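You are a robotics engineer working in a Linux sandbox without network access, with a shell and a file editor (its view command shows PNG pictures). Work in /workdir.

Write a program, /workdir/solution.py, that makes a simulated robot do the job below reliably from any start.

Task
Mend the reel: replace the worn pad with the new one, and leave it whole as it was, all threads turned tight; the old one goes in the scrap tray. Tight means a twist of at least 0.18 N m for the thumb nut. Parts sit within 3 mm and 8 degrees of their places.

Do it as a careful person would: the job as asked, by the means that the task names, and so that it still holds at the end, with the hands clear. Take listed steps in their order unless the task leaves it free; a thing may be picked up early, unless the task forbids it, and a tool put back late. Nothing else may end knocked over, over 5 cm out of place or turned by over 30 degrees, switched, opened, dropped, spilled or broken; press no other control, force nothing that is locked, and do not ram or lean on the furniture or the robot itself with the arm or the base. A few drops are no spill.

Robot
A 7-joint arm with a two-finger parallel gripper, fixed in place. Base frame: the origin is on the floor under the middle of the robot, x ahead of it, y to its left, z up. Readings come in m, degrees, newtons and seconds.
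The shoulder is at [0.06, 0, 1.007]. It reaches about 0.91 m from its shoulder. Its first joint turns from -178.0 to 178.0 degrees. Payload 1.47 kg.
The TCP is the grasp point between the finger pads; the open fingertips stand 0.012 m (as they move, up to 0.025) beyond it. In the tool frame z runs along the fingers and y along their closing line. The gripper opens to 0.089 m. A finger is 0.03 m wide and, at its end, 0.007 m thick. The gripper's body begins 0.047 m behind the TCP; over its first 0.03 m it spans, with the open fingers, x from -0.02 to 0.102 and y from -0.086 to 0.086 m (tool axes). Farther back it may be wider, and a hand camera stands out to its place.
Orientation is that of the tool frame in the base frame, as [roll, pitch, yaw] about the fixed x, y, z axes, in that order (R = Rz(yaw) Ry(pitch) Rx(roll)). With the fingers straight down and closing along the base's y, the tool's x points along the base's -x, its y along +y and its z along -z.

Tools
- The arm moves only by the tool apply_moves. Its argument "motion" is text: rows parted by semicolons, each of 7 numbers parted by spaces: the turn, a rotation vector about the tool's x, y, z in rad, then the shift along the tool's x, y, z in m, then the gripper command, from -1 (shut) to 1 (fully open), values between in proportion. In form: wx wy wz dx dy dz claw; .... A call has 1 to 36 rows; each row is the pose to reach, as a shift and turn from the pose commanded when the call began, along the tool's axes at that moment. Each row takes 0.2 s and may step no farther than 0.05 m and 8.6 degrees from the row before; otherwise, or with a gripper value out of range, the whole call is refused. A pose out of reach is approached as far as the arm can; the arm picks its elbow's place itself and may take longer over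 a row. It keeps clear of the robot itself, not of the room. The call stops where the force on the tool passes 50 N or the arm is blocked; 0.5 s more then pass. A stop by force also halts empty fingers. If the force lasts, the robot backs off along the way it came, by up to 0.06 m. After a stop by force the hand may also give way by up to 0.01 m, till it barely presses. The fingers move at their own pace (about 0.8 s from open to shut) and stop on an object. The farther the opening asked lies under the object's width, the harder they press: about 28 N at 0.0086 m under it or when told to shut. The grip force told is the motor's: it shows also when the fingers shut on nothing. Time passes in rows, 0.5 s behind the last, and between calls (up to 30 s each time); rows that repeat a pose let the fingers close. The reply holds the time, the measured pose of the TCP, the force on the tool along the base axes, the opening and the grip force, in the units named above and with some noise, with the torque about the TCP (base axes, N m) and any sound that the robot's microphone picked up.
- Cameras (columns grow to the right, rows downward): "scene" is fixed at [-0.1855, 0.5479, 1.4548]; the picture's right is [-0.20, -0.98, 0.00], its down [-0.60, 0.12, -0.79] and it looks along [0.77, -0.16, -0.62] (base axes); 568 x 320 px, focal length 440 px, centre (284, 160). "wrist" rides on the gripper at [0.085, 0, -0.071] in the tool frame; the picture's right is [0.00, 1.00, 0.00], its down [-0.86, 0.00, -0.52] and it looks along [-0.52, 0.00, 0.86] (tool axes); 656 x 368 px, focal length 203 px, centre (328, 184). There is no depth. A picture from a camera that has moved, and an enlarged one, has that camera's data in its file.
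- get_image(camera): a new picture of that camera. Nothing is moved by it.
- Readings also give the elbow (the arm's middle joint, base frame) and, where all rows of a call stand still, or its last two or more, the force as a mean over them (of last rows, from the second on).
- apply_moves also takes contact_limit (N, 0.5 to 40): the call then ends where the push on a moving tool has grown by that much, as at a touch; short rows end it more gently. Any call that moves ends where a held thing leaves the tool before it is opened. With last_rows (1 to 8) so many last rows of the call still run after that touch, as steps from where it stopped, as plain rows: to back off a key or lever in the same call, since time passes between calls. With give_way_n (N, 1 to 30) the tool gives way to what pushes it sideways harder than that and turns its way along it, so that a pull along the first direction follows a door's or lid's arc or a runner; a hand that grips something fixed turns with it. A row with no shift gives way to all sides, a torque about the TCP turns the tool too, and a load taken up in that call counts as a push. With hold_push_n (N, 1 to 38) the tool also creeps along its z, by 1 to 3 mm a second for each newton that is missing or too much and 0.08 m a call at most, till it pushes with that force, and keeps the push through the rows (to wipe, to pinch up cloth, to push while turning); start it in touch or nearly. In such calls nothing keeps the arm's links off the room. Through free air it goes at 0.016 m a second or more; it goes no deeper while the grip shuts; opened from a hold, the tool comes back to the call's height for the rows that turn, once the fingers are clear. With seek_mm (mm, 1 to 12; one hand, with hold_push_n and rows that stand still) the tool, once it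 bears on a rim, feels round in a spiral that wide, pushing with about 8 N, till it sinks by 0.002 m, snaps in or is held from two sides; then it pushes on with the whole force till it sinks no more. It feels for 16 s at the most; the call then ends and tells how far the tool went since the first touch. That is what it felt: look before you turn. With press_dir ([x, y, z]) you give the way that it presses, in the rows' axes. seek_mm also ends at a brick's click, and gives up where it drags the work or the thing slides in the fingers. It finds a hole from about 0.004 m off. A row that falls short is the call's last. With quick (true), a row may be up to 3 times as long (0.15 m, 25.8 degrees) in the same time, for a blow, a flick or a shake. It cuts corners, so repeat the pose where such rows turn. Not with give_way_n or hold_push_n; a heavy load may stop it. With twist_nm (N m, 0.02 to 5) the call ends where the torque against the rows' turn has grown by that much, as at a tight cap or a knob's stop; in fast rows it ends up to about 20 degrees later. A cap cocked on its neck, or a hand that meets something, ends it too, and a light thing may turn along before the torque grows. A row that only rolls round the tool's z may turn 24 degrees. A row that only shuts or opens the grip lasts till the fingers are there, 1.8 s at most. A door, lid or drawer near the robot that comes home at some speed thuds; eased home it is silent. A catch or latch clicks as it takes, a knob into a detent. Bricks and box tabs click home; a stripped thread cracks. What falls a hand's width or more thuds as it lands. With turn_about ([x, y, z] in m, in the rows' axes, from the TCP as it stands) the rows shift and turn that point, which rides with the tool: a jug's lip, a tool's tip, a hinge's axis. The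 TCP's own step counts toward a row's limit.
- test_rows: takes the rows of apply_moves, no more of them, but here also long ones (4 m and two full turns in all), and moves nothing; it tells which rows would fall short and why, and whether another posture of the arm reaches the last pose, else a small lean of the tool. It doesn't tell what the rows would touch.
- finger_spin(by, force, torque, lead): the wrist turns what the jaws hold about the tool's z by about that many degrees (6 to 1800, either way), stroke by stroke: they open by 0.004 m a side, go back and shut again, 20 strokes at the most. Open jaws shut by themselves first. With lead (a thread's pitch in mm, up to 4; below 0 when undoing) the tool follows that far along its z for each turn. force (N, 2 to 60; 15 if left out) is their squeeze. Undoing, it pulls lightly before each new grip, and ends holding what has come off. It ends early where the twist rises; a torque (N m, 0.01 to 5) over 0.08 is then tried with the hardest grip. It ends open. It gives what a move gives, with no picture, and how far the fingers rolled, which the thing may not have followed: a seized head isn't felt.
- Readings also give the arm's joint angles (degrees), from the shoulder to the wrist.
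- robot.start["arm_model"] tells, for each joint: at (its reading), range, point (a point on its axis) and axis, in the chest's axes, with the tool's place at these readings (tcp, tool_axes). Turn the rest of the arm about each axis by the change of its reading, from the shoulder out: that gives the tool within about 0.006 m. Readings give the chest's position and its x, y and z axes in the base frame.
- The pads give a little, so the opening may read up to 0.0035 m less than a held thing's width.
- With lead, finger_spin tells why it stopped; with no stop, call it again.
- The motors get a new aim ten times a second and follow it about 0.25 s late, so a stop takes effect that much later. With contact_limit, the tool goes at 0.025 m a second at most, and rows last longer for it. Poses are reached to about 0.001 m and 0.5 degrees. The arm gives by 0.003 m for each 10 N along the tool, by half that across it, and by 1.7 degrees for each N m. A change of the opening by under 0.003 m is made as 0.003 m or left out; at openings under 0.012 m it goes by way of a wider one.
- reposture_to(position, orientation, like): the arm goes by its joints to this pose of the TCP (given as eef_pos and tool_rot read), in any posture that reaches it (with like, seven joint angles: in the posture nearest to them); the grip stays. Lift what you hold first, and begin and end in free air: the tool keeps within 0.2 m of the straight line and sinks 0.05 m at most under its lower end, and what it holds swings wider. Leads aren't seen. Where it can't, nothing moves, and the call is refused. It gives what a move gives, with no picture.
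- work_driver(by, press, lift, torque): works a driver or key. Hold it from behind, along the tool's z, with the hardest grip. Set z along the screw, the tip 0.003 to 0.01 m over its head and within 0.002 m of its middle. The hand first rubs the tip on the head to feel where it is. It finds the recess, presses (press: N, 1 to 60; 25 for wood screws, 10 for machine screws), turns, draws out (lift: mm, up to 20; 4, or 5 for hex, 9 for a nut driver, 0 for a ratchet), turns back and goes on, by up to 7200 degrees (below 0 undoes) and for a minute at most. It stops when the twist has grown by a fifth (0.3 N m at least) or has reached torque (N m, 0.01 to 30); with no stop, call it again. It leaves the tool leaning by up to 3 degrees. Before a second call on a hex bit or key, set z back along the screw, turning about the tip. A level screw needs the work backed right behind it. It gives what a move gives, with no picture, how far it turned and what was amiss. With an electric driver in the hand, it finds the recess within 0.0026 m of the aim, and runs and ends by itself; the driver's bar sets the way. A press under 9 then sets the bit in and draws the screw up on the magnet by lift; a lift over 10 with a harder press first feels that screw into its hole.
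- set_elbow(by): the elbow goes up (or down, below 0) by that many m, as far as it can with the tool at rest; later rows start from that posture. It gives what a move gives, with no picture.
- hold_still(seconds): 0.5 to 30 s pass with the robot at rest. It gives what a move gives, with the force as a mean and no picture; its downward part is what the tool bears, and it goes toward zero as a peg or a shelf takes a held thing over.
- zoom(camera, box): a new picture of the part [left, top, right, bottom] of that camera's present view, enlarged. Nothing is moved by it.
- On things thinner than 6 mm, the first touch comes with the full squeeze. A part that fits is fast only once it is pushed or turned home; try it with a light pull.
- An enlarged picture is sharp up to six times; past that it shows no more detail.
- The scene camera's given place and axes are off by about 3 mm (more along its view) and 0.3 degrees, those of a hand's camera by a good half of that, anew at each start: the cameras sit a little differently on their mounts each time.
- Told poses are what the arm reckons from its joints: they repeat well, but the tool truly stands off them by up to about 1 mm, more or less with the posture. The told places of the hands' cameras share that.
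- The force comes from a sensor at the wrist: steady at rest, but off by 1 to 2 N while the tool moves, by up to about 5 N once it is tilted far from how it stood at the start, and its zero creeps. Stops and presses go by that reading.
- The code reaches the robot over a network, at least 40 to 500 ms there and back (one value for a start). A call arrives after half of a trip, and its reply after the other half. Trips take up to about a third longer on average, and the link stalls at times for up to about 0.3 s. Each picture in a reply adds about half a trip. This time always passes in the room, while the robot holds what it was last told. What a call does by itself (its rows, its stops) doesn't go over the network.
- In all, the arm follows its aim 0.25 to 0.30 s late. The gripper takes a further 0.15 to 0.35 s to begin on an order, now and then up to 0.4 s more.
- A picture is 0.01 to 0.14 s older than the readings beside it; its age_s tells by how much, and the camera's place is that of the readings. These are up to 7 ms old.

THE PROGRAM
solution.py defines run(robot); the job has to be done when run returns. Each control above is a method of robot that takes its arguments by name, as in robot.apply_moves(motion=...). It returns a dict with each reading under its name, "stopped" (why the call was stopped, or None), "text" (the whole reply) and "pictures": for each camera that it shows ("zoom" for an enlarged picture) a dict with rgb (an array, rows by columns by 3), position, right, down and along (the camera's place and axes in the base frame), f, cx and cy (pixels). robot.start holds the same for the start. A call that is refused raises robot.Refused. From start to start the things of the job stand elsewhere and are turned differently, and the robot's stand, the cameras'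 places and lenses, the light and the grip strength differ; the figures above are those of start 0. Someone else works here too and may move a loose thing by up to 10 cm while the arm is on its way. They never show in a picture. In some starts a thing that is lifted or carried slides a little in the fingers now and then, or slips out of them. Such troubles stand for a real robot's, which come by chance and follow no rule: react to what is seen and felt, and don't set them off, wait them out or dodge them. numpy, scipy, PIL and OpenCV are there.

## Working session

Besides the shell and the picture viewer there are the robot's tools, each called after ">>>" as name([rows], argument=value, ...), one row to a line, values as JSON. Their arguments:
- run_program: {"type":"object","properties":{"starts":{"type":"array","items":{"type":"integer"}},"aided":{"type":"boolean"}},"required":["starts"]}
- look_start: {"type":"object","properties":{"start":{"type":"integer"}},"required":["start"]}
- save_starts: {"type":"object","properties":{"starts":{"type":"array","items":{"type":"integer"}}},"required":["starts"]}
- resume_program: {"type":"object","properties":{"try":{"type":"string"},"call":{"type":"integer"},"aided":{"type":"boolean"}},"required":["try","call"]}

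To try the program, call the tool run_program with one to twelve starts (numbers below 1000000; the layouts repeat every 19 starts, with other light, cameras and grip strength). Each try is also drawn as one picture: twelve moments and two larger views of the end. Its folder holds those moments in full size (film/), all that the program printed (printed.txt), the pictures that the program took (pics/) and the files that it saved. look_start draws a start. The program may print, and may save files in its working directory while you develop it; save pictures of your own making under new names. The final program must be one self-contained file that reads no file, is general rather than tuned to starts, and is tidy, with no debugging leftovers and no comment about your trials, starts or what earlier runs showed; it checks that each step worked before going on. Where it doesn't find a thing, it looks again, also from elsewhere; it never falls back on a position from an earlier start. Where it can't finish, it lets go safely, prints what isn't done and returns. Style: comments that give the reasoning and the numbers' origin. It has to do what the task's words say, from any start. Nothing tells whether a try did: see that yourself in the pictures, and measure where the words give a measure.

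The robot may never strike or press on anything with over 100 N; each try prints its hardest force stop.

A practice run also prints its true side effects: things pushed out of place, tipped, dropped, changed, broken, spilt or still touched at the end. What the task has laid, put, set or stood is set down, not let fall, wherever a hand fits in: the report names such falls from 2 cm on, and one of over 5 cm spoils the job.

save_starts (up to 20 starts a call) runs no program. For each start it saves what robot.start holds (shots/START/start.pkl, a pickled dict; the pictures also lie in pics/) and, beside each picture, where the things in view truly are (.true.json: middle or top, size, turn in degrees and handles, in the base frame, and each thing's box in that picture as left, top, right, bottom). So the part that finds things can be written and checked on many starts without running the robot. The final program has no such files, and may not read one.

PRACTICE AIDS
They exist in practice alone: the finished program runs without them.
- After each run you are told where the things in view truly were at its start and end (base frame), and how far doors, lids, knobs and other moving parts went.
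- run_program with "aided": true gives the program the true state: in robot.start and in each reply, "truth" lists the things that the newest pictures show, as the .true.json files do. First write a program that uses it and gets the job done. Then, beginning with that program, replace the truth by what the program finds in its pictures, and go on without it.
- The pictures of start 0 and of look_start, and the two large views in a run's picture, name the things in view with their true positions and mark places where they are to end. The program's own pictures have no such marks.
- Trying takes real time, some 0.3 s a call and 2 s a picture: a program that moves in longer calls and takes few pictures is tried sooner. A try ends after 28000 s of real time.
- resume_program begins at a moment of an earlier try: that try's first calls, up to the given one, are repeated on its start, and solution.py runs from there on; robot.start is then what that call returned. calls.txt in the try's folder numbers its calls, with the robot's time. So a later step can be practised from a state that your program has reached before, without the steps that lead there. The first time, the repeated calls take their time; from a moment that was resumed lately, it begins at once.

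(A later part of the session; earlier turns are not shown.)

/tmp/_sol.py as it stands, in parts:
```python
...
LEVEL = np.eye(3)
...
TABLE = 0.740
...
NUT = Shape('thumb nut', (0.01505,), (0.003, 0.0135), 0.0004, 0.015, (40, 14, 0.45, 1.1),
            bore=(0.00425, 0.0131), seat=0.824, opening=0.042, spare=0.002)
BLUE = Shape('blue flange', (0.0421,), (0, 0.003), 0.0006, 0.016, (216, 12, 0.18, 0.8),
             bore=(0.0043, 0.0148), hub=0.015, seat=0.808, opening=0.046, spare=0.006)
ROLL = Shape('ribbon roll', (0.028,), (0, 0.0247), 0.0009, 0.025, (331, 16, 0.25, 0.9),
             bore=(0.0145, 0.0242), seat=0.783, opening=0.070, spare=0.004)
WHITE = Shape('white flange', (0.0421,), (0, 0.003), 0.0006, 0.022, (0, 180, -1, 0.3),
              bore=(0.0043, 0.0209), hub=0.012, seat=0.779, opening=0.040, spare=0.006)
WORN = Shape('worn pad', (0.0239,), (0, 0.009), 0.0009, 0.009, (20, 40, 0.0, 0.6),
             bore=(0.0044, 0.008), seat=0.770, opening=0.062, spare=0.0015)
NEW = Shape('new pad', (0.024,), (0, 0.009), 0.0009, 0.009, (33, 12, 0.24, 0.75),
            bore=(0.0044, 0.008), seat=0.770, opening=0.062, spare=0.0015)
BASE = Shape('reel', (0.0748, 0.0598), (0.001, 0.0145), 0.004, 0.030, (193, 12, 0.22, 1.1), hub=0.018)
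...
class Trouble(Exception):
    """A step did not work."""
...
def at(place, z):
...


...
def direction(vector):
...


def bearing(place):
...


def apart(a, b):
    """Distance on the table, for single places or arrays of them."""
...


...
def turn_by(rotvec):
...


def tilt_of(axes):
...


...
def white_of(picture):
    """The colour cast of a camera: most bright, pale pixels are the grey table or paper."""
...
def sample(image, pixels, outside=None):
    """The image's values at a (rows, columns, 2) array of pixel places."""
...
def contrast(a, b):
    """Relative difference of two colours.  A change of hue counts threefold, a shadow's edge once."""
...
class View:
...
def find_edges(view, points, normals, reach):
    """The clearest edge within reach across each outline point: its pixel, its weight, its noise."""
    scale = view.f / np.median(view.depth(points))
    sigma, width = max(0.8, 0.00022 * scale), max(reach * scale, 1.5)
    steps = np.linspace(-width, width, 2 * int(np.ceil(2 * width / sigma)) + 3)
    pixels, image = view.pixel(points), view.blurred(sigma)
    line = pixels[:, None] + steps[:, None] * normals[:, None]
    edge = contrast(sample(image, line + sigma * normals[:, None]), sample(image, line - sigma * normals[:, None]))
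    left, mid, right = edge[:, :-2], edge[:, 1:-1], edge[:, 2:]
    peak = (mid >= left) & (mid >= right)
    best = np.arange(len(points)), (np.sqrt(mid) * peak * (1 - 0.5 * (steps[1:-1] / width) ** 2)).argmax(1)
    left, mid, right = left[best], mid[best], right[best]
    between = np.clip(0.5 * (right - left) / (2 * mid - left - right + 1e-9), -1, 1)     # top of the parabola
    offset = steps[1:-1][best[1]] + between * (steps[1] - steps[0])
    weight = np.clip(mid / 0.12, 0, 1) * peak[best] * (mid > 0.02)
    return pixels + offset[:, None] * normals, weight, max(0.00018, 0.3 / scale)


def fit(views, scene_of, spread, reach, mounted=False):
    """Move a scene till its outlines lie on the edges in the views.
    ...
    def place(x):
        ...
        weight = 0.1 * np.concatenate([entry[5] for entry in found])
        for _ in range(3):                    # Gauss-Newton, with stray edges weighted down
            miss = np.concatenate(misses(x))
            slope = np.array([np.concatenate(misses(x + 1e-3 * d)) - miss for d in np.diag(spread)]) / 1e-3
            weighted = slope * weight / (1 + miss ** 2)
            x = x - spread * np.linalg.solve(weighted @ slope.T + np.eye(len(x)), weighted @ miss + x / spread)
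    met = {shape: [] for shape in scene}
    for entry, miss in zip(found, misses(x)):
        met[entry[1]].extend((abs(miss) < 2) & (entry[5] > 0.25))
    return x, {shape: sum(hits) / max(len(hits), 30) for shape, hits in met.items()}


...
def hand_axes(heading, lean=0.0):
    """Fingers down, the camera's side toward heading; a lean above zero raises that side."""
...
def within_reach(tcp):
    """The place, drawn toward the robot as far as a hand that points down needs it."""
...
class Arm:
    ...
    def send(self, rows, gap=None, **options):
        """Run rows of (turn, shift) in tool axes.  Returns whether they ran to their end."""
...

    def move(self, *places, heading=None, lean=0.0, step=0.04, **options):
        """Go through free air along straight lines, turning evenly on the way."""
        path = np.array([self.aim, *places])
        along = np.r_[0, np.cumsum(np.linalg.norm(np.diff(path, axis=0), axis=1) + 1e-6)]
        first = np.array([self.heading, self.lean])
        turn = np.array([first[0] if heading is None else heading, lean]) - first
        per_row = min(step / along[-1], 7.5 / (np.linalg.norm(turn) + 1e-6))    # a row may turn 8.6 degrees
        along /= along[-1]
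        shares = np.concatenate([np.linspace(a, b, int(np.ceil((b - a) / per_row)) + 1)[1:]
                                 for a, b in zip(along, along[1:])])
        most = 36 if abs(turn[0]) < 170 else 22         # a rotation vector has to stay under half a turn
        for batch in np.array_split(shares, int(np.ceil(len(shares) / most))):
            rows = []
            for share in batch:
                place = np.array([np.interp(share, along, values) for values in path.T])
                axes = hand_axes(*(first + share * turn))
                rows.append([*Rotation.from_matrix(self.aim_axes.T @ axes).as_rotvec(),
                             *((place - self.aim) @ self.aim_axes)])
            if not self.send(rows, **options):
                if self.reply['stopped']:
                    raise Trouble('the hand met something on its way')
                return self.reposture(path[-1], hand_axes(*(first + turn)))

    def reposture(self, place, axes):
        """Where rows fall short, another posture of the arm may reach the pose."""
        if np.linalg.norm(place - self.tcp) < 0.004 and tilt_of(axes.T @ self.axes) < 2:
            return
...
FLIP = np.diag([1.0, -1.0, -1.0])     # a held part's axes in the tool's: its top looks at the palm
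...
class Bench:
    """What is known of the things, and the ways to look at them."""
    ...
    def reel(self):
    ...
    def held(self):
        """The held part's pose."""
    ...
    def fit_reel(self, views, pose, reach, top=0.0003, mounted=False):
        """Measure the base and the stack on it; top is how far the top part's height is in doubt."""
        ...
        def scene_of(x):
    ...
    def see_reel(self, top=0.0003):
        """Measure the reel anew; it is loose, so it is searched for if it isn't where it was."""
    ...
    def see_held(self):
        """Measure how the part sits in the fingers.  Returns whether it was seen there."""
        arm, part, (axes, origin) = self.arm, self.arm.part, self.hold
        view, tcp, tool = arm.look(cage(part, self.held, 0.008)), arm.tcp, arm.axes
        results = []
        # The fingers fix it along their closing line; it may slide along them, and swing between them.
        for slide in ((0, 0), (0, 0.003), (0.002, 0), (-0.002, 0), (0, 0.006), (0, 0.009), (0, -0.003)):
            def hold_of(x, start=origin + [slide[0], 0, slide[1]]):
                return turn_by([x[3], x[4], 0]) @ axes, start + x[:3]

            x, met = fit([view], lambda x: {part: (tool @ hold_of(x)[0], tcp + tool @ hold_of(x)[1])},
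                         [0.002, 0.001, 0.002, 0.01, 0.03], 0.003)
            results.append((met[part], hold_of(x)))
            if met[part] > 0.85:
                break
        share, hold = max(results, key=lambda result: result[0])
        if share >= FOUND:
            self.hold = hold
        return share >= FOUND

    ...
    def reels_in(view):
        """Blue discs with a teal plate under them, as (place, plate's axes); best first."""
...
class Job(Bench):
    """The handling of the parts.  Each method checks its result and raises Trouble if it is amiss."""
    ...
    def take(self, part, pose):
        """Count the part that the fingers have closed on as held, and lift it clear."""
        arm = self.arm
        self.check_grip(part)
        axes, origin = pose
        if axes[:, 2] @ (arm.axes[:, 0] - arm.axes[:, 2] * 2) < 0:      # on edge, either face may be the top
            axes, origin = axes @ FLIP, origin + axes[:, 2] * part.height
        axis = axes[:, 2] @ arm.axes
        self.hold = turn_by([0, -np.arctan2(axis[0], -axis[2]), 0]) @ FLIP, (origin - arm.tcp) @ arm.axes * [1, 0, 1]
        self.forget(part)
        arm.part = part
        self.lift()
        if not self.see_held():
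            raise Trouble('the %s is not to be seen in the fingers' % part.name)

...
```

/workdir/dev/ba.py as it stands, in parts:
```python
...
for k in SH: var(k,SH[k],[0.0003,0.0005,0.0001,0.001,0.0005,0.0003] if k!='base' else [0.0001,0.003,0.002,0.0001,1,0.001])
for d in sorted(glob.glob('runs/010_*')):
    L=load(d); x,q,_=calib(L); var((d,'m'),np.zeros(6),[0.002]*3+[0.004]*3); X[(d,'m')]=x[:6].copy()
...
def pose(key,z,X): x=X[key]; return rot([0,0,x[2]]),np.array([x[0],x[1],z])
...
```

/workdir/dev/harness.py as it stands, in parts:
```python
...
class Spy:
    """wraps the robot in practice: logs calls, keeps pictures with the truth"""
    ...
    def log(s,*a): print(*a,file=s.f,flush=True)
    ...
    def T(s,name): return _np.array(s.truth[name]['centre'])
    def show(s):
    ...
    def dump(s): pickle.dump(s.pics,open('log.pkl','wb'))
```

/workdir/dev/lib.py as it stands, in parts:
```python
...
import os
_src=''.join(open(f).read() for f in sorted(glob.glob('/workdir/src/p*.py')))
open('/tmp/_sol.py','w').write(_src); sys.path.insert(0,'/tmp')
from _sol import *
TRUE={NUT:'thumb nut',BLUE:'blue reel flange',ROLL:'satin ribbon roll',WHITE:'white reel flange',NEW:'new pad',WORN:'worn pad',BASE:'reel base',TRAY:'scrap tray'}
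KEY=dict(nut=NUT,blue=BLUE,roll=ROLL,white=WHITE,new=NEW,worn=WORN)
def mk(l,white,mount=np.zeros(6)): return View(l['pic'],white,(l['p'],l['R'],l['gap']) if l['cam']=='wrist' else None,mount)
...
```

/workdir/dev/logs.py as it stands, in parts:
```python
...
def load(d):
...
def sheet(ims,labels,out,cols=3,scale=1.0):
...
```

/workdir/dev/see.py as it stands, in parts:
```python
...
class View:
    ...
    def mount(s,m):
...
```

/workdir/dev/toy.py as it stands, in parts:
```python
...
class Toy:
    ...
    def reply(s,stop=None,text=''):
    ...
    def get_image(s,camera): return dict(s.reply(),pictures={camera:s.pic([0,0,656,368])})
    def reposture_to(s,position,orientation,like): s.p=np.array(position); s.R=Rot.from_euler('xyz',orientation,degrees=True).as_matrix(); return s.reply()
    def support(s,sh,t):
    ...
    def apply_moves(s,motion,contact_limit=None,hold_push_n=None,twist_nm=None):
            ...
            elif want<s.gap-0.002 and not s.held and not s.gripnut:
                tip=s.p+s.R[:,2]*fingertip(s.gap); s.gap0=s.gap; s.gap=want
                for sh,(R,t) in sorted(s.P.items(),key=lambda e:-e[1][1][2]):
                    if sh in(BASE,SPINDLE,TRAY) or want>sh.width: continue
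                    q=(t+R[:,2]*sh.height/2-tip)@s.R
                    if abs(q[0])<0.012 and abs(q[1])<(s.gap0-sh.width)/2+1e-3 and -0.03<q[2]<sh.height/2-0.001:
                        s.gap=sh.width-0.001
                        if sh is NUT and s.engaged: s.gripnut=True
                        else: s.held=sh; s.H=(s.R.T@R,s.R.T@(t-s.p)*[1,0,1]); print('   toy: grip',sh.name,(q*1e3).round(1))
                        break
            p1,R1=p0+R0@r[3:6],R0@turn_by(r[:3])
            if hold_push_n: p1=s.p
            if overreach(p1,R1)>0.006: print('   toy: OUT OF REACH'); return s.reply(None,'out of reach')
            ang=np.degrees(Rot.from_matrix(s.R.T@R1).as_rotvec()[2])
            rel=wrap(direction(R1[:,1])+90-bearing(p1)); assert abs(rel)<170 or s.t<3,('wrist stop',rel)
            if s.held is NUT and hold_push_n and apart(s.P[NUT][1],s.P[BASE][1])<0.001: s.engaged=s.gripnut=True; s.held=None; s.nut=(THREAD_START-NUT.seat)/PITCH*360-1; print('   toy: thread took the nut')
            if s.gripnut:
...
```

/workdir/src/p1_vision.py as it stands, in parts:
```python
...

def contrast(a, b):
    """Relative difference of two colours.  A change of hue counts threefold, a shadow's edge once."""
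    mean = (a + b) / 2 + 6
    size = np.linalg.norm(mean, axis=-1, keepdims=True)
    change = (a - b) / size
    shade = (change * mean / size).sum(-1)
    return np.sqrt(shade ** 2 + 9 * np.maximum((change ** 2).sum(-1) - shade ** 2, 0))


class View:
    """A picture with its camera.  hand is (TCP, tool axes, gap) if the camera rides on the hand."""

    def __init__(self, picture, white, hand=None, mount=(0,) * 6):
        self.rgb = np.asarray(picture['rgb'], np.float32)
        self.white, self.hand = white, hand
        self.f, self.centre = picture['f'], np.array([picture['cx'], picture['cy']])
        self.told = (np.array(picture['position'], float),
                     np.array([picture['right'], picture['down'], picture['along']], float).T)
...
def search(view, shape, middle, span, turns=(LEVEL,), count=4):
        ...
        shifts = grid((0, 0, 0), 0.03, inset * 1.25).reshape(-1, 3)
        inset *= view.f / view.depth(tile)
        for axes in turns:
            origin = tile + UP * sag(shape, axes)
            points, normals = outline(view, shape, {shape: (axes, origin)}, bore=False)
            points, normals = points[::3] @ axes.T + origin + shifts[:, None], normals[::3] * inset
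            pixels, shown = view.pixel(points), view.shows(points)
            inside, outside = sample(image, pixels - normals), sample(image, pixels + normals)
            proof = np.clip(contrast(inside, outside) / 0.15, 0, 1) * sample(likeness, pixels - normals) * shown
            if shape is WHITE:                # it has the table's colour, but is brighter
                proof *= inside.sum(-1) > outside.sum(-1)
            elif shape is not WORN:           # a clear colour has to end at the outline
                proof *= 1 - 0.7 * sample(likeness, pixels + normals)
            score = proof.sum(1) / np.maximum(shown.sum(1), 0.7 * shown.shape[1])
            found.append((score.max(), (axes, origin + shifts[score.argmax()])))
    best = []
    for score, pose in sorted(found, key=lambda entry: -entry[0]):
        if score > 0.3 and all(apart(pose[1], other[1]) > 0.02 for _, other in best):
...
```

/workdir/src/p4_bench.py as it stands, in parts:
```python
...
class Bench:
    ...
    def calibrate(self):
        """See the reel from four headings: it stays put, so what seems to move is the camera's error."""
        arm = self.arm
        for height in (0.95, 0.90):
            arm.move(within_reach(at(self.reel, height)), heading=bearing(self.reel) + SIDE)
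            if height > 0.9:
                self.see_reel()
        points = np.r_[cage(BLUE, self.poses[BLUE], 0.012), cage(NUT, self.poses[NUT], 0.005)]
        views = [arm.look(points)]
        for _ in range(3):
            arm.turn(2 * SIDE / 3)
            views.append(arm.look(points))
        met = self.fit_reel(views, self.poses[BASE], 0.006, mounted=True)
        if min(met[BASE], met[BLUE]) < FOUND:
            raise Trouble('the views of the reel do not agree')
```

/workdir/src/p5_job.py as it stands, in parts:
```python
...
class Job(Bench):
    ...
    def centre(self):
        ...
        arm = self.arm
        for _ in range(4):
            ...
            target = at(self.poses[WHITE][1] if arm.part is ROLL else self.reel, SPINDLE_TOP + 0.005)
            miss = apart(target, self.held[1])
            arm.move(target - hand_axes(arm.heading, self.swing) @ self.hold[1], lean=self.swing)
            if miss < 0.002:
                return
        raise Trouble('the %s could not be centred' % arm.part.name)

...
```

View /workdir/m1.png

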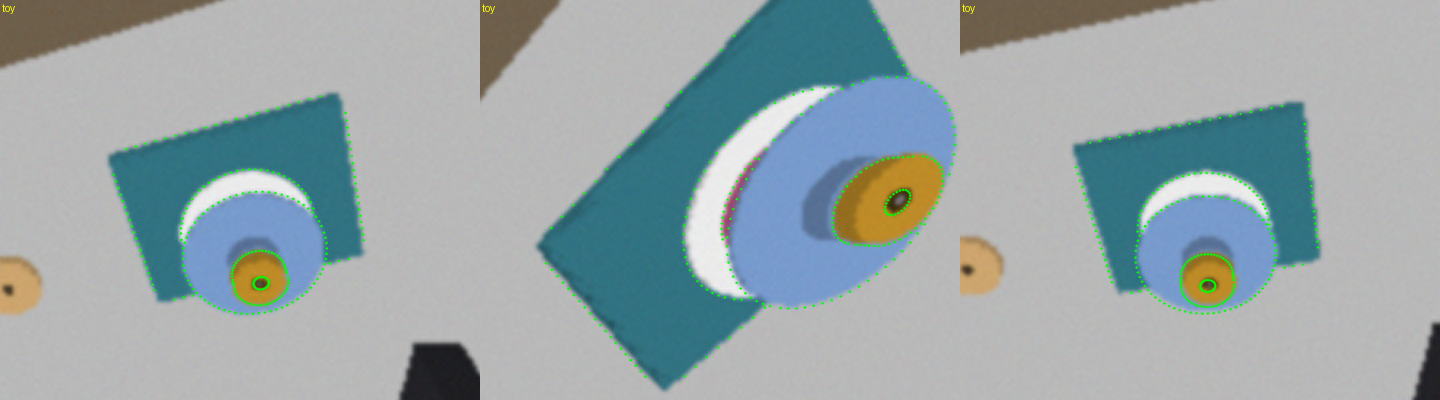

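```bash
cd /workdir; cat > dev/ed.py <<'EOF'
import glob
def sub(a,b):
    hits=[f for f in sorted(glob.glob('/workdir/src/p*.py')) if a in open(f).read()]
    assert len(hits)==1 and open(hits[0]).read().count(a)==1,(hits,a)
    s=open(hits[0]).read(); open(hits[0],'w').write(s.replace(a,b))
def between(a,z,b):
    hits=[f for f in sorted(glob.glob('/workdir/src/p*.py')) if a in open(f).read()]
    assert len(hits)==1 and open(hits[0]).read().count(a)==1,(hits,a)
    s=open(hits[0]).read(); i=s.index(a); j=s.index(z,i+len(a)) if z else len(s); open(hits[0],'w').write(s[:i]+b+s[j:])
EOF
python - <<'EOF'
import sys; sys.path.insert(0,'dev')
from ed import *
sub("(abs(miss) < 2) &","(abs(miss) < 3) &")
between("    def move(self, *places","    def reposture",'''    def move(self, *places, heading=None, lean=0.0, step=0.04, **options):
        """Go through free air along straight lines, turning the wrist evenly on the way."""
        path = np.array([self.aim, *places])
        along = np.r_[0, np.cumsum(np.linalg.norm(np.diff(path, axis=0), axis=1) + 1e-6)]
        first = np.array([self.heading - bearing(path[0]), self.lean])
        last = np.array([(self.heading if heading is None else heading) - bearing(path[-1]), lean])

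        def poses(start, end, count):
            lengths = np.linspace(start, end, count + 1)
            places = np.array([np.interp(lengths, along, values) for values in path.T]).T
            angles = first + lengths[:, None] / along[-1] * (last - first)
            return np.c_[places, angles + [(bearing(place), 0) for place in places]]

        way = []
        for start, end in zip(along, along[1:]):        # a row may turn 8.6 degrees
            fastest = np.linalg.norm(np.diff(poses(start, end, 10)[:, 3:], axis=0), axis=1).max() * 10
            way.extend(poses(start, end, int(max((end - start) / step, fastest / 7.5)) + 1)[1:])
        for batch in np.array_split(way, len(way) // 23 + 1):       # a call stays under half a turn
            rows = [[*Rotation.from_matrix(self.aim_axes.T @ hand_axes(*pose[3:])).as_rotvec(),
                     *((pose[:3] - self.aim) @ self.aim_axes)] for pose in batch]
            if not self.send(rows, **options):
                if self.reply['stopped']:
                    raise Trouble('the hand met something on its way')
                return self.reposture(path[-1], hand_axes(*way[-1][3:]))

''')
EOF
python /tmp/t8.py | tr '\n' ' '; pkill -f toy.py;  (timeout 280 python -u dev/toy.py 2 a > /tmp/a.txt 2>&1 &) ; timeout 280 python -u dev/toy.py 3 b > /tmp/b.txt 2>&1; sleep 5; cat /tmp/a.txt | cut -c1-200; echo ======; cat /tmp/b.txt | cut -c1-200
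```

```text
toy ['0.64/0.99'] 0.2 0.1 toy ['0.65/0.96'] 0.2 0.1 toy ['0.76/0.94'] 0.2 0.1 19 ['1.00/0.88'] 0.2 0.1 20 ['1.00/0.92'] 0.2 0.1 22 ['1.00/0.93'] 0.3 0.1 24 ['1.00/0.94'] 0.2 0.1 25 ['0.97/0.76'] 0.2 0.1 27 ['0.82/0.94'] 0.3 0.1 30 ['1.00/0.96'] 0.2 0.1 31 ['1.00/0.81'] 0.4 0.1 32 ['0.64/0.89'] 0.2 0.1 34 ['0.98/0.96'] 0.3 0.1 36 ['0.57/0.93'] 0.2 0.1 37 ['1.00/0.90'] 0.3 0.1 21 ['0.62/0.83'] 0.3 0.1 23 ['1.00/0.83'] 0.3 0.1 26 ['0.98/0.94'] 0.3 0.1 27 ['0.86/0.85'] 0.3 0.1 28 ['0.89/0.82'] 0.3 0.1 29 ['0.75/0.75'] 0.2 0.1 33 ['0.92/0.94'] 0.3 0.1 35 ['1.00/0.93'] 0.3 0.1 38 ['1.00/0.93'] 0.2 0.1 39 ['1.00/0.89'] 0.2 0.1 50 ['1.00/0.90'] 0.3 0.1 55 ['0.70/0.85'] 0.2 0.1    toy: nut free
   toy: release thumb nut fall 0.0 mm tilt 1 
   toy: grip blue flange [-0.   0.  -0.4]
   toy: SLIP blue flange fall 47.8 mm tilt 1 
Trying again: the blue flange slipped out of the fingers.
   toy: grip blue flange [-0.   0.  -0.5]
   toy: release blue flange fall 0.0 mm tilt 0 
   toy: grip ribbon roll [ 0.4 -0.  -5.7]
   toy: release ribbon roll fall 0.0 mm tilt 1 
   toy: grip white flange [-0.2  0.  -3.3]
   toy: event slide white flange
   toy: release white flange fall 0.0 mm tilt 3 
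   toy: grip worn pad [ 0.4  0.  -1.1]
   toy: event tray scrap tray
   toy: release worn pad fall 0.0 mm tilt 0 
   toy: event move new pad
   toy: grip new pad [ 0.1  0.  -0.5]
   toy: release new pad fall 0.0 mm tilt 0 off 0.63
   toy: grip white flange [ 0.5  0.  -4. ]
   toy: release white flange fall 0.0 mm tilt 1 off 0.63
   toy: grip ribbon roll [ 0.2  0.1 -5.3]
   toy: event jam ribbon roll
   toy: jam wiggled free
   toy: release ribbon roll fall 0.0 mm tilt 1 off 0.21
   toy: grip blue flange [-0.   0.1 -0.5]
   toy: release blue flange fall 0.0 mm tilt 1 off 0.62
   toy: grip thumb nut [ 0.2 -0.  -4.4]
   toy: thread took the nut
Done: the reel is whole with the new pad, the nut is tight and the worn pad is in the tray.
calls 249 time 364.59999999999314 nut twist 0.49005084402837495 real 75.05829548835754
reel [  0.   0. 740.]; spindle [  0.   0. 740.]; worn pad [ 286.4 -268.   744. ]; white flange [  0.   0. 779.]; ribbon roll [  0.   0. 783.]; blue flange [  0.   0. 808.]; thumb nut [  0.   0. 824.];
======
Trying again: the reel has been moved.
Trying again: the reel has been moved.
Trying again: the reel has been moved.
Trying again: the reel has been moved.
Trying again: the reel has been moved.
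Trying again: the reel has been moved.
Stopped, as six attempts failed.  Not done: find the reel, the new pad and the tray; take off the thumb nut; take off the blue flange; take off the ribbon roll; take off the white flange; lay the worn
calls 72 time 50.20000000000005 nut twist 0.35000000000000003 real 75.70353364944458
reel [  0.   0. 740.]; spindle [  0.   0. 740.]; worn pad [  0.   0. 770.]; white flange [  0.   0. 779.]; ribbon roll [  0.   0. 783.]; blue flange [  0.   0. 808.]; thumb nut [  0.   0. 824.]; new p
```

```bash
cd /workdir; cat > /tmp/t9.py <<'EOF'
import sys; sys.path.insert(0,'dev')
from toy import *
import _sol, dataclasses, inspect
toy=Toy(3)
src=inspect.getsource(_sol.find_edges).replace("edge = contrast(sample(image, line + sigma * normals[:, None]), sample(image, line - sigma * normals[:, None]))",
 "a,b=sample(image, line + sigma * normals[:, None]), sample(image, line - sigma * normals[:, None]); m=((a+b)/2).mean(1,keepdims=True); edge=contrast(m+(a-b)/2,m-(a-b)/2)")
old=_sol.find_edges
for variant in (0,1):
    if variant: exec(src,_sol.__dict__)
    rows=[]
    for d in sorted(glob.glob('runs/010_*')):
        L=load(d); B=Bench(toy); l=[l for l in L if l['tag']=='survey'][0]; w=white_of(l['pic']); v=mk(l,w); p,a=Bench.reels_in(v)[0]
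        m0=B.fit_reel([v],(a,p),0.008); V=[mk(l,w) for l in L if l['tag']=='cal']; pose=B.poses.get(BASE,(a,p))
        m1=B.fit_reel(V[:1],pose,0.004); m2=B.fit_reel(V,B.poses.get(BASE,pose),0.006,mounted=True); mount=B.arm.mount; c=B.reel.copy()
        r=[m0[BASE],m1[BASE],m2[BASE],m2[BLUE],m2[NUT],*((c-l['truth']['reel base']['centre'])[:2]*1e3),mount[2]*1e3]
        # heights of parts on the table, from their apparent size
        for k in('nut','blue','roll','white','new'):
            s=KEY[k]; l=[l for l in L if l['tag']=='low_'+k]
            if not l: r.append(np.nan); continue
            l=l[-1]; t=at(l['truth'][TRUE[s]]['centre'],TABLE); x,met=fit([mk(l,w,mount)],lambda x:{s:(LEVEL,t+x)},[0.004]*3,0.003); r.append(x[2]*1e3)
        rows.append(r)
    rows=np.array(rows); np.set_printoptions(precision=2,suppress=True,linewidth=200); print(rows); print('mean',np.nanmean(rows,0)); print('std ',np.nanstd(rows,0))
EOF
python /tmp/t9.py
```

```text
[[ 0.62  1.    0.97  0.99  0.96 -0.29  0.33  0.05  0.    0.28  0.29  0.17 -0.46]
 [ 1.    1.    0.99  0.98  0.99 -0.34 -0.05  0.71  1.    0.48  0.65  0.18 -0.25]
 [ 0.98  0.95  1.    0.94  0.96  0.52 -0.43 -0.1   0.44 -0.67 -0.03 -0.32 -1.17]
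 [ 0.86  0.97  0.97  0.98  0.97  0.17  0.15  1.29  0.86  0.3   0.11  0.26 -0.55]
 [ 0.89  0.73  0.97  0.99  0.94  0.2   1.32  1.2   0.52 -0.21 -0.12 -0.2  -1.1 ]
 [ 0.75  0.85  1.    0.98  0.97 -0.3  -0.48  0.97  0.37  0.44  0.11  0.02 -0.79]
 [ 0.92  0.42  1.    0.99  0.96  0.13 -0.33 -2.38  1.02  0.3   0.27 -0.22 -0.49]
 [ 1.    1.    1.    0.94  0.96  1.1   0.05  1.01  0.6   0.16  0.33  0.44 -0.89]
 [ 1.    1.    1.    1.    1.    0.04  1.33 -0.38  0.75 -0.11  0.12 -0.22 -0.86]
 [ 1.    0.8   0.98  1.    0.98  0.1   0.88  2.79  0.5   0.26  0.55  0.17 -0.41]
 [ 1.    0.48  1.    0.98  1.   -0.23 -0.2   1.76  0.83  0.09  0.38 -0.04 -0.67]
 [ 0.7   0.73  1.    0.98  0.99 -1.39  0.29 -0.3   0.37 -0.32 -0.09 -0.36 -0.83]]
mean [ 0.89  0.83  0.99  0.98  0.97 -0.02  0.24  0.55  0.61  0.08  0.21 -0.01 -0.71]
std  [0.13 0.2  0.01 0.02 0.02 0.57 0.6  1.25 0.29 0.33 0.23 0.25 0.27]
[[ 0.98  1.    0.99  0.98  0.95 -0.32  0.24 -0.27  0.    0.08  0.27 -0.09 -0.68]
 [ 0.85  1.    1.    0.98  0.99 -0.37 -0.07  0.55  1.2   0.27  0.62 -0.26 -0.43]
 [ 1.    1.    1.    0.95  0.97  0.54 -0.4  -0.18  0.58 -0.77 -0.03 -0.63 -1.42]
 [ 1.    0.63  1.    0.97  0.99  0.13  0.19  1.1   1.2   0.22  0.15 -0.12 -0.7 ]
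 [ 0.97  0.8   0.97  0.97  0.97  0.06  1.29  0.8   0.75 -0.15 -0.13 -0.19 -1.08]
 [ 1.    0.72  1.    0.96  1.   -0.29 -0.51  0.69 -0.08  0.33  0.2  -0.07 -0.94]
 [ 0.86  0.42  0.99  0.99  1.    0.08 -0.32 -2.49  1.4   0.18  0.07 -0.54 -0.58]
 [ 1.    1.    1.    0.96  0.96  1.09  0.01  1.01  1.15  0.09  0.16  0.3  -1.13]
 [ 0.98  1.    1.    0.99  0.99  0.02  1.3  -0.6   0.86 -0.17  0.1  -0.38 -1.01]
 [ 1.    0.47  1.    0.98  0.98  0.03  0.85  2.43  0.92  0.17  0.63  0.05 -0.52]
 [ 1.    0.45  1.    0.98  0.99 -0.25 -0.18  1.69  1.02  0.    0.32 -0.48 -0.86]
 [ 0.98  0.87  0.99  0.99  0.99 -1.42  0.25 -0.44  0.53 -0.42 -0.13 -0.67 -1.08]]
mean [ 0.97  0.78  1.    0.97  0.98 -0.06  0.22  0.36  0.79 -0.01  0.18 -0.26 -0.87]
std  [0.05 0.23 0.01 0.01 0.01 0.57 0.59 1.22 0.45 0.31 0.24 0.28 0.28]
```

```bash
cd /workdir; python /tmp/t3.py >/dev/null; python /tmp/t6.py | grep -v '^[0-9]' | awk '{print $1,$3,$4}' | tr '\n' ';' ; echo; python - <<'EOF'
import sys; sys.path.insert(0,'dev')
from ed import *
sub("""    edge = contrast(sample(image, line + sigma * normals[:, None]), sample(image, line - sigma * normals[:, None]))
""","""    outer, inner = sample(image, line + sigma * normals[:, None]), sample(image, line - sigma * normals[:, None])
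    edge = contrast(outer - inner, (outer + inner).mean(1, keepdims=True) / 2)
""")
between("def contrast(a, b):","class View",'''def contrast(change, colour):
    """A change of colour relative to the colour.  Hue counts threefold, mere shade once."""
    size = np.linalg.norm(colour + 6, axis=-1, keepdims=True)
    change = change / size
    shade = (change * (colour + 6) / size).sum(-1)
    return np.sqrt(shade ** 2 + 9 * np.maximum((change ** 2).sum(-1) - shade ** 2, 0))


''')
sub("""            proof = np.clip(contrast(inside, outside) / 0.15, 0, 1) * sample(likeness, pixels - normals) * shown
""","""            edge = np.clip(contrast(outside - inside, (outside + inside) / 2) / 0.15, 0, 1)
            proof = edge * sample(likeness, pixels - normals) * shown
""")
sub("""        for height in (0.95, 0.90):
            arm.move(within_reach(at(self.reel, height)), heading=bearing(self.reel) + SIDE)
            if height > 0.9:
                self.see_reel()
""","""        arm.move(within_reach(at(self.reel, 0.95)), at(self.reel, 0.90), heading=bearing(self.reel) + SIDE)
""")
EOF
python /tmp/t3.py >/dev/null; python /tmp/t6.py > /tmp/o6.txt; cat /tmp/o6.txt| grep -v '^[0-9]' | awk '{print $1,$3,$4}' | tr '\n' ';'; echo; grep '^over\|^down' /tmp/o6.txt | cut -c1-150
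```

```text
carried_blue min 0.97;carried_nut min 0.96;carried_roll min 0.99;carried_white min 0.95;carried_worn min 0.99;down_blue min 0.89;down_new min 0.86;down_nut min 0.97;down_roll min 0.97;down_white min 0.55;held_blue min 0.95;held_new min 0.99;held_nut min 0.98;held_roll min 0.97;held_white min 0.86;held_worn min 0.86;lifted_blue min 0.97;lifted_new min 0.96;lifted_nut min 0.95;lifted_roll min 0.98;lifted_white min 0.96;lifted_worn min 0.98;near_blue min 0.96;near_new min 0.96;near_nut min 0.96;near_roll min 0.99;near_white min 0.43;over_blue min 0.95;over_new min 0.94;over_nut min 0.93;over_roll min 0.99;over_white min 0.53;
carried_blue min 0.96;carried_nut min 0.96;carried_roll min 0.97;carried_white min 0.92;carried_worn min 0.99;down_blue min 0.89;down_new min 0.85;down_nut min 0.93;down_roll min 0.94;down_white min 0.55;held_blue min 0.89;held_new min 0.98;held_nut min 0.93;held_roll min 0.96;held_white min 0.85;held_worn min 0.85;lifted_blue min 0.96;lifted_new min 0.98;lifted_nut min 0.92;lifted_roll min 0.97;lifted_white min 0.95;lifted_worn min 0.98;near_blue min 0.96;near_new min 0.95;near_nut min 0.93;near_roll min 0.97;near_white min 0.46;over_blue min 0.96;over_new min 0.95;over_nut min 0.91;over_roll min 0.96;over_white min 0.50;
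down_blue     12 min 0.89 med [ 0.95  0.13  0.11  0.12 -0.33  0.    0.02] maxabs [1.22 1.58 0.84 1.23 0.15]
down_new      12 min 0.85 med [ 0.87 -0.12  0.09  1.18 -0.06  0.01  0.02] maxabs [0.88 1.29 1.6  1.21 0.14]
down_nut      11 min 0.93 med [ 0.95 -0.27  0.11 -0.22  0.01  0.01  0.01] maxabs [0.71 0.75 1.42 1.9  0.03]
down_roll     12 min 0.94 med [ 0.99  0.37  0.31  0.26 -0.39 -0.02  0.02] maxabs [1.63 1.16 0.71 0.69 0.13]
down_white    12 min 0.55 med [ 0.94  0.51  0.25  0.16 -0.39 -0.08  0.02] maxabs [3.31 1.42 3.16 1.   0.26]
over_blue     12 min 0.96 med [ 0.99  0.21  0.18  0.21 -0.26 -0.03  0.02] maxabs [0.82 1.41 0.88 0.6  0.14]
over_new      12 min 0.95 med [ 0.99 -0.08  0.23  0.91  0.27  0.06  0.02] maxabs [0.88 0.97 1.75 0.56 0.13]
over_nut      11 min 0.91 med [ 0.95  0.21  0.04 -0.4  -0.12  0.    0.02] maxabs [0.94 0.82 2.31 0.33 0.03]
over_roll     12 min 0.96 med [ 1.    0.43  0.13  0.12 -0.39 -0.02  0.02] maxabs [2.65 0.99 0.35 0.78 0.14]
over_white    12 min 0.50 med [ 0.97  0.37  0.33  0.43 -0.36 -0.17  0.02] maxabs [3.27 1.39 2.77 0.71 0.31]/tmp/t6.py:23: SyntaxWarning: invalid escape sequence '\S'
  if mm.group(1)=='down': out.append(re.search('DEPTH %s (\S+)'%k,log).group(1)[2:5]+('J' if 'JAM '+k in log else ' ')+' ')
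/tmp/t6.py:23: SyntaxWarning: invalid escape sequence '\S'
  if mm.group(1)=='down': out.append(re.search('DEPTH %s (\S+)'%k,log).group(1)[2:5]+('J' if 'JAM '+k in log else ' ')+' ')
```

```bash
cd /workdir; cat > dev/tail.py <<'EOF'

# ---- practice wrapper
import inspect as _inspect
_run, _fit, _print = run, fit, print
def _where():
    names=[f.function for f in _inspect.stack(0)]
    return '>'.join(n for n in names[::-1] if hasattr(Job,n) and n not in('persist','shift'))
HOOK=None
def run(robot):
    global fit, print
    t0=time.time(); spy=Spy(robot)
    def fit(views,scene_of,spread,reach,mounted=False):
        x,met=_fit(views,scene_of,spread,reach,mounted); sc=scene_of(x); s=next(iter(sc)) if BASE not in sc else [q for q in sc if q in (WORN,NEW,WHITE,ROLL,BLUE,NUT,BASE) and q in JOB[0].stack+[BASE]][-1]
        spy.log('      fit',_where(),' '.join('%s %.2f'%(k.name.split()[0],m) for k,m in met.items() if m),'|',s.name,np.round(sc[s][1],4).tolist(),'tilt %.1f'%tilt_of(sc[s][0]),
                'reel %s yaw %.1f'%(np.round(sc[BASE][1][:2],4).tolist(),direction(sc[BASE][0][:,0])) if BASE in sc else '')
        spy.pics[-1].setdefault('fits',[]).append({k.name:(v,met[k]) for k,v in sc.items()}); spy.pics[-1]['mount']=JOB[0].arm.mount; spy.pics[-1]['tag']=_where()
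        return x,met
    def print(*a):
        _print('t=%.0f n=%d'%(spy.last['time_s'],spy.n),*a); spy.log('PRINT',*a); spy.show()
    JOB=[]; init=Job.__init__
    def grab(self,r): JOB.append(self); init(self,r); HOOK and HOOK(self,spy)
    Job.__init__=grab
    try: _run(spy)
    except Exception: _print(traceback.format_exc())
    spy.dump(); _print('real min',round((time.time()-t0)/60))
EOF
cat > mk.sh <<'EOF'
#!/bin/bash
# mk.sh dev [hook] | final
cd /workdir
if [ "$1" = final ]; then cat src/p*.py > solution.py; else cat src/p*.py dev/harness.py dev/tail.py $2 > solution.py; fi
python -c "import ast;ast.parse(open('solution.py').read())" && wc -l solution.py
EOF
chmod +x mk.sh; timeout 500 python -u dev/toy.py 3 b > /tmp/b.txt 2>&1; cat /tmp/b.txt | cut -c1-200
```

```text
   toy: event move reel
Trying again: the fingers did not get hold of the thumb nut.
Trying again: the reel has been moved.
   toy: nut free
   toy: SLIP thumb nut fall 60.1 mm tilt 1 
Trying again: the thumb nut slipped out of the fingers.
   toy: grip thumb nut [ 1.3  0.  -4.6]
   toy: release thumb nut fall 0.0 mm tilt 135 
   toy: grip blue flange [ 0.  -0.  -0.5]
   toy: release blue flange fall 0.0 mm tilt 0 
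   toy: grip ribbon roll [-0.  -0.  -5.3]
   toy: release ribbon roll fall 0.0 mm tilt 1 
   toy: grip white flange [ 0. -0. -4.]
   toy: SLIP white flange fall 46.5 mm tilt 1 
Trying again: the white flange slipped out of the fingers.
   toy: grip white flange [-0.6  0.4 -3.6]
Trying again: the white flange is not to be seen in the fingers.
Trying again: something is under the white flange.
Trying again: something is under the white flange.
Trying again: something is under the white flange.
Trying again: something is under the white flange.
Stopped, as six attempts failed.  Not done: take off the white flange; lay the worn pad in the scrap tray; put on the new pad; put on the white flange; put on the ribbon roll; put on the blue flange; 
While letting go: something is under the white flange.
   toy: release white flange fall 0.0 mm tilt 5 
calls 162 time 254.19999999999706 nut twist -76.03753825254343 real 35.371750354766846
reel [  0.   0. 740.]; spindle [  0.   0. 740.]; worn pad [  0.   0. 770.]; white flange [ 179.5 -218.3  740. ]; ribbon roll [198.4 -29.3 740. ]; blue flange [-116.8   78.8  740. ]; thumb nut [-55.9 1
```

```bash
cd /workdir; cat > /tmp/t10.py <<'EOF'
import sys; sys.path.insert(0,'dev')
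from logs import *
L=[l for l in load(sys.argv[1]) if int(sys.argv[2])<=l['n']<=int(sys.argv[3])]
sheet([l['pic']['rgb'] for l in L],[l['n'] for l in L],'m1.png',3,0.7)
EOF
grep -n 'STOP the held' /tmp/toyb/log.txt | cut -c1-100; sed -n '118,140p' /tmp/toyb/log.txt | cut -c1-130; grep -n 'left the\|STOP' /tmp/toyb/log.txt | cut -c1-60 | tail -12
```

```text
118 [0s] mv12  t 191.4 [0.2077, 0.5492, 0.8993] [180.0, 3.2, 144.2] F [0, 0, 0] T [0, 0, -0.01] gap 0.042 0 j7 0  ['']
119 [0s] mv11  t 194.4 [0.2081, 0.5496, 0.885] [-180.0, 5.6, 65.0] F [0, 0, 0] T [0, 0, 0.01] gap 0.042 0 j7 0  ['']
120 zoom 
121 [0s] mv3  t 195.8 [0.2078, 0.5485, 0.8186] [-180.0, 4.8, 55.0] F [0, 0, 0] T [0, 0, 0.07] gap 0.042 0 j7 0  ['']
122 zoom 
123 [0s] mv10 {'contact_limit': 5} t 198.6 [0.2077, 0.5483, 0.7814] [-180.0, 4.8, 55.0] F [0, 0, 0] T [0, 0, 0.02] gap 0.042 0 j7 
124 [0s] mv1  t 199.6 [0.2077, 0.5483, 0.7814] [-180.0, 4.8, 55.0] F [0, 0, 0] T [0, 0, -0.01] gap 0.023 0 j7 0  ['']
125 [0s] mv4 {'contact_limit': 6} t 201.2 [0.2077, 0.5483, 0.7964] [-180.0, 4.8, 55.0] F [0, 0, 0] T [0, 0, 0.0] gap 0.023 0 j7 0 
126 zoom 
127 [0s] mv4 {'contact_limit': 6} t 202.8 [0.2077, 0.5483, 0.8114] [-180.0, 4.8, 55.0] F [0, 0, 0] T [0, 0, 0.05] gap 0.023 0 j7 0
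128 [0s] mv13  t 206.2 [0.1865, 0.5683, 0.8287] [180.0, 12.6, 147.4] F [0, 0, 0] T [0, 0, -0.02] gap 0.023 0 j7 0  ['']
129 [0s] mv12  t 209.4 [0.1547, 0.5983, 0.8287] [180.0, 20.0, -124.4] F [0, 0, 0] T [0, 0, 0.0] gap 0.023 0 j7 0  ['']
130 zoom 
131 [0s] mv1  t 210.4 [0.1547, 0.5982, 0.7895] [180.0, 20.0, -124.4] F [0, 0, 0] T [0, 0, -0.02] gap 0.023 0 j7 0  ['']
132 [0s] mv7 {'contact_limit': 3} t 212.2 [0.1547, 0.5982, 0.7735] [180.0, 20.0, -124.4] F [0, 0, 0] T [0, 0, 0.0] gap 0.023 0 j7 
133 zoom 
134 [0s] mv4 {'contact_limit': 6} t 213.8 [0.1547, 0.5982, 0.7885] [180.0, 20.0, -124.4] F [0, 0, 0] T [0, 0, 0.11] gap 0.023 0 j7
135 [0s] mv11  t 216.8 [0.3401, 0.568, 0.8164] [180.0, 20.0, -171.9] F [0, 0, 0] T [0, 0, -0.01] gap 0.023 0 j7 0  ['']
136 zoom 
137 [0s] mv1  t 217.8 [0.3402, 0.5679, 0.7895] [180.0, 20.0, -171.9] F [0, 0, 0] T [0, 0, 0.01] gap 0.023 0 j7 0  ['']
138 [0s] mv7 {'contact_limit': 3} t 219.6 [0.3402, 0.5679, 0.7735] [180.0, 20.0, -171.9] F [0, 0, 0] T [0, 0, 0.03] gap 0.023 0 j7
139 zoom 
140 [0s] mv4 {'contact_limit': 6} t 221.2 [0.3402, 0.5679, 0.7885] [180.0, 20.0, -171.9] F [0, 0, 0] T [0, 0, 0.01] gap 0.023 0 j7
48:48 [0s] mv2 {'contact_limit': 3} t 89.2 [0.3032, 0.4364, 
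55:55 [0s] mv10  t 102.2 [0.2611, 0.5608, 0.827] [180.0, 0.7
71:71 [0s] mv7 {'contact_limit': 3} t 122.8 [0.2658, 0.5663,
86:86 [0s] mv7 {'contact_limit': 3} t 143.0 [0.1863, 0.5151,
101:101 [0s] mv7 {'contact_limit': 3} t 165.6 [0.5012, 0.407
113:113 [0s] mv13  t 185.0 [0.2073, 0.5488, 0.8179] [180.0, 
132:132 [0s] mv7 {'contact_limit': 3} t 212.2 [0.1547, 0.598
138:138 [0s] mv7 {'contact_limit': 3} t 219.6 [0.3402, 0.567
144:144 [0s] mv7 {'contact_limit': 3} t 226.6 [0.4669, 0.502
151:151 [0s] mv7 {'contact_limit': 3} t 237.8 [0.0341, 0.604
158:158 [0s] mv7 {'contact_limit': 3} t 250.4 [0.475, 0.2178
160:160 [0s] mv9 {'contact_limit': 3} t 251.4 [0.475, 0.2178
```

```bash
cd /workdir; python /tmp/t10.py /tmp/toyb 114 133; sed -n '113,118p' /tmp/toyb/log.txt | cut -c1-130
```

```text
113 [0s] mv13  t 185.0 [0.2073, 0.5488, 0.8179] [180.0, 0.5, -129.3] F [0, 0, 0] T [0, 0, 0.02] gap 0 0 j7 0 STOP  thing left the 
114 [0s] mv1  t 186.0 [0.2073, 0.5488, 0.8179] [180.0, 0.5, -129.3] F [0, 0, 0] T [0, 0, 0.02] gap 0.042 0 j7 0  ['']
115 [0s] mv2  t 187.2 [0.2073, 0.5488, 0.885] [180.0, 0.5, -129.3] F [0, 0, 0] T [0, 0, -0.02] gap 0.042 0 j7 0  ['']
116 [0s] mv1  t 188.2 [0.2073, 0.5488, 0.915] [180.0, 0.5, -129.3] F [0, 0, 0] T [0, 0, -0.04] gap 0.042 0 j7 0  ['']
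117 get_image 
118 [0s] mv12  t 191.4 [0.2077, 0.5492, 0.8993] [180.0, 3.2, 144.2] F [0, 0, 0] T [0, 0, -0.01] gap 0.042 0 j7 0  ['']
```

View /workdir/m1.png

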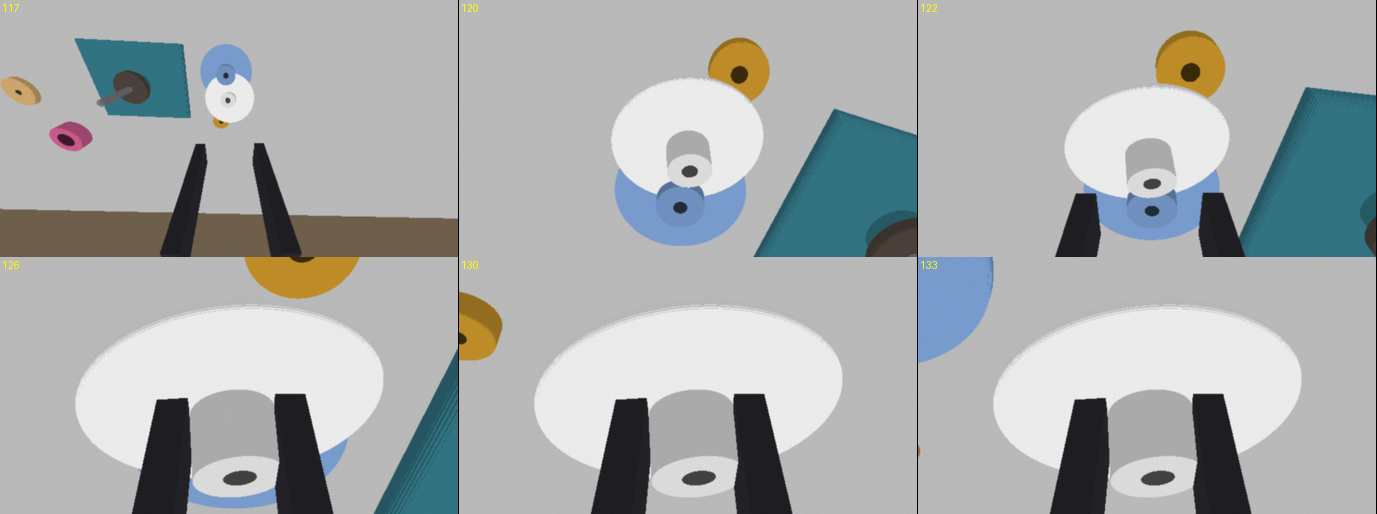

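```bash
cd /workdir; python - <<'EOF'
import sys; sys.path.insert(0,'dev')
from ed import *
between("        for slide in ((0, 0), (0, 0.003)","            x, met = fit([view], lambda x: {part: (tool","""        slides = (0, 0), (0, 0.003), (0.002, 0), (-0.002, 0), (0, 0.006), (0, 0.009), (0, -0.003)
        for swing, slide in itertools.product((0, 0.12, -0.12, 0.25, -0.25), slides):
            def hold_of(x, swing=swing, start=origin + [slide[0], 0, slide[1]]):
                return turn_by([x[3], x[4] + swing, 0]) @ axes, start + x[:3]

""")
sub("""            if met[part] > 0.85:
                break""","""            if met[part] > 0.82:
                break""")
sub("""        self.see_held()
        if not touched or self.underside > place[2] + (0.003 if tilt_of(self.held[0]) < 10 else 0.008):""","""        doubt = 0.003 if self.see_held() and tilt_of(self.held[0]) < 10 else 0.015
        if not touched or self.underside > place[2] + doubt:""")
s=open('dev/toy.py').read()
s=s.replace("s.H=(s.R.T@R,s.R.T@(t-s.p)*[1,0,1]);","a=s.R.T@R[:,2]; a=a*np.sign(a[0]-2*a[2]); Q=turn_by([0,-np.arctan2(a[0],-a[2]),0])@FLIP; s.H=(Q,s.R.T@(t+R[:,2]*sh.height/2-s.p)*[1,0,1]-Q[:,2]*sh.height/2);")
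open('dev/toy.py','w').write(s)
EOF
timeout 500 python -u dev/toy.py 3 b > /tmp/b.txt 2>&1; cat /tmp/b.txt | cut -c1-200 | tail -n +12; ./mk.sh dev
```

```text
   toy: release ribbon roll fall 0.0 mm tilt 1 
   toy: grip white flange [ 0. -0. -4.]
   toy: SLIP white flange fall 46.5 mm tilt 0 
Trying again: the white flange slipped out of the fingers.
   toy: grip white flange [-0.6  0.3 -3.6]
   toy: release white flange fall 0.0 mm tilt 1 
   toy: grip worn pad [ 0.1 -0.  -0.6]
   toy: SLIP worn pad fall 46.8 mm tilt 0 
Trying again: the worn pad slipped out of the fingers.
   toy: grip worn pad [-0.   0.  -0.5]
   toy: release worn pad fall 0.0 mm tilt 0 
   toy: grip new pad [ 0.1  0.  -0.5]
   toy: event slide new pad
   toy: release new pad fall 0.0 mm tilt 2 off 1.68
   toy: grip white flange [ 0.5 -0.  -4. ]
   toy: release white flange fall 0.0 mm tilt 1 off 0.21
   toy: grip ribbon roll [ 0.   0.1 -5.3]
   toy: release ribbon roll fall 0.0 mm tilt 1 off 0.30
   toy: grip blue flange [-0.1  0.  -0.5]
   toy: release blue flange fall 0.0 mm tilt 0 off 0.21
   toy: grip thumb nut [ 0.1 -0.  -4.5]
   toy: thread took the nut
Done: the reel is whole with the new pad, the nut is tight and the worn pad is in the tray.
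calls 275 time 422.5999999999916 nut twist 0.4900508440283378 real 55.71383047103882
reel [  0.   0. 740.]; spindle [  0.   0. 740.]; worn pad [ 291.8 -212.3  744. ]; white flange [  0.   0. 779.]; ribbon roll [  0.   0. 783.]; blue flange [  0.   0. 808.]; thumb nut [  0.   0. 824.];
1341 solution.py
```

```bash
cd /workdir; python - <<'EOF'
import sys; sys.path.insert(0,'dev')
from ed import *
sub("""            miss = apart(target, self.held[1])
""","""            near = apart(target, self.held[1]) < 0.002 and abs(self.swing - arm.lean) < 2
""")
sub("            if miss < 0.002:\n","            if near:\n")
EOF
./mk.sh dev
```

```text
1341 solution.py
```

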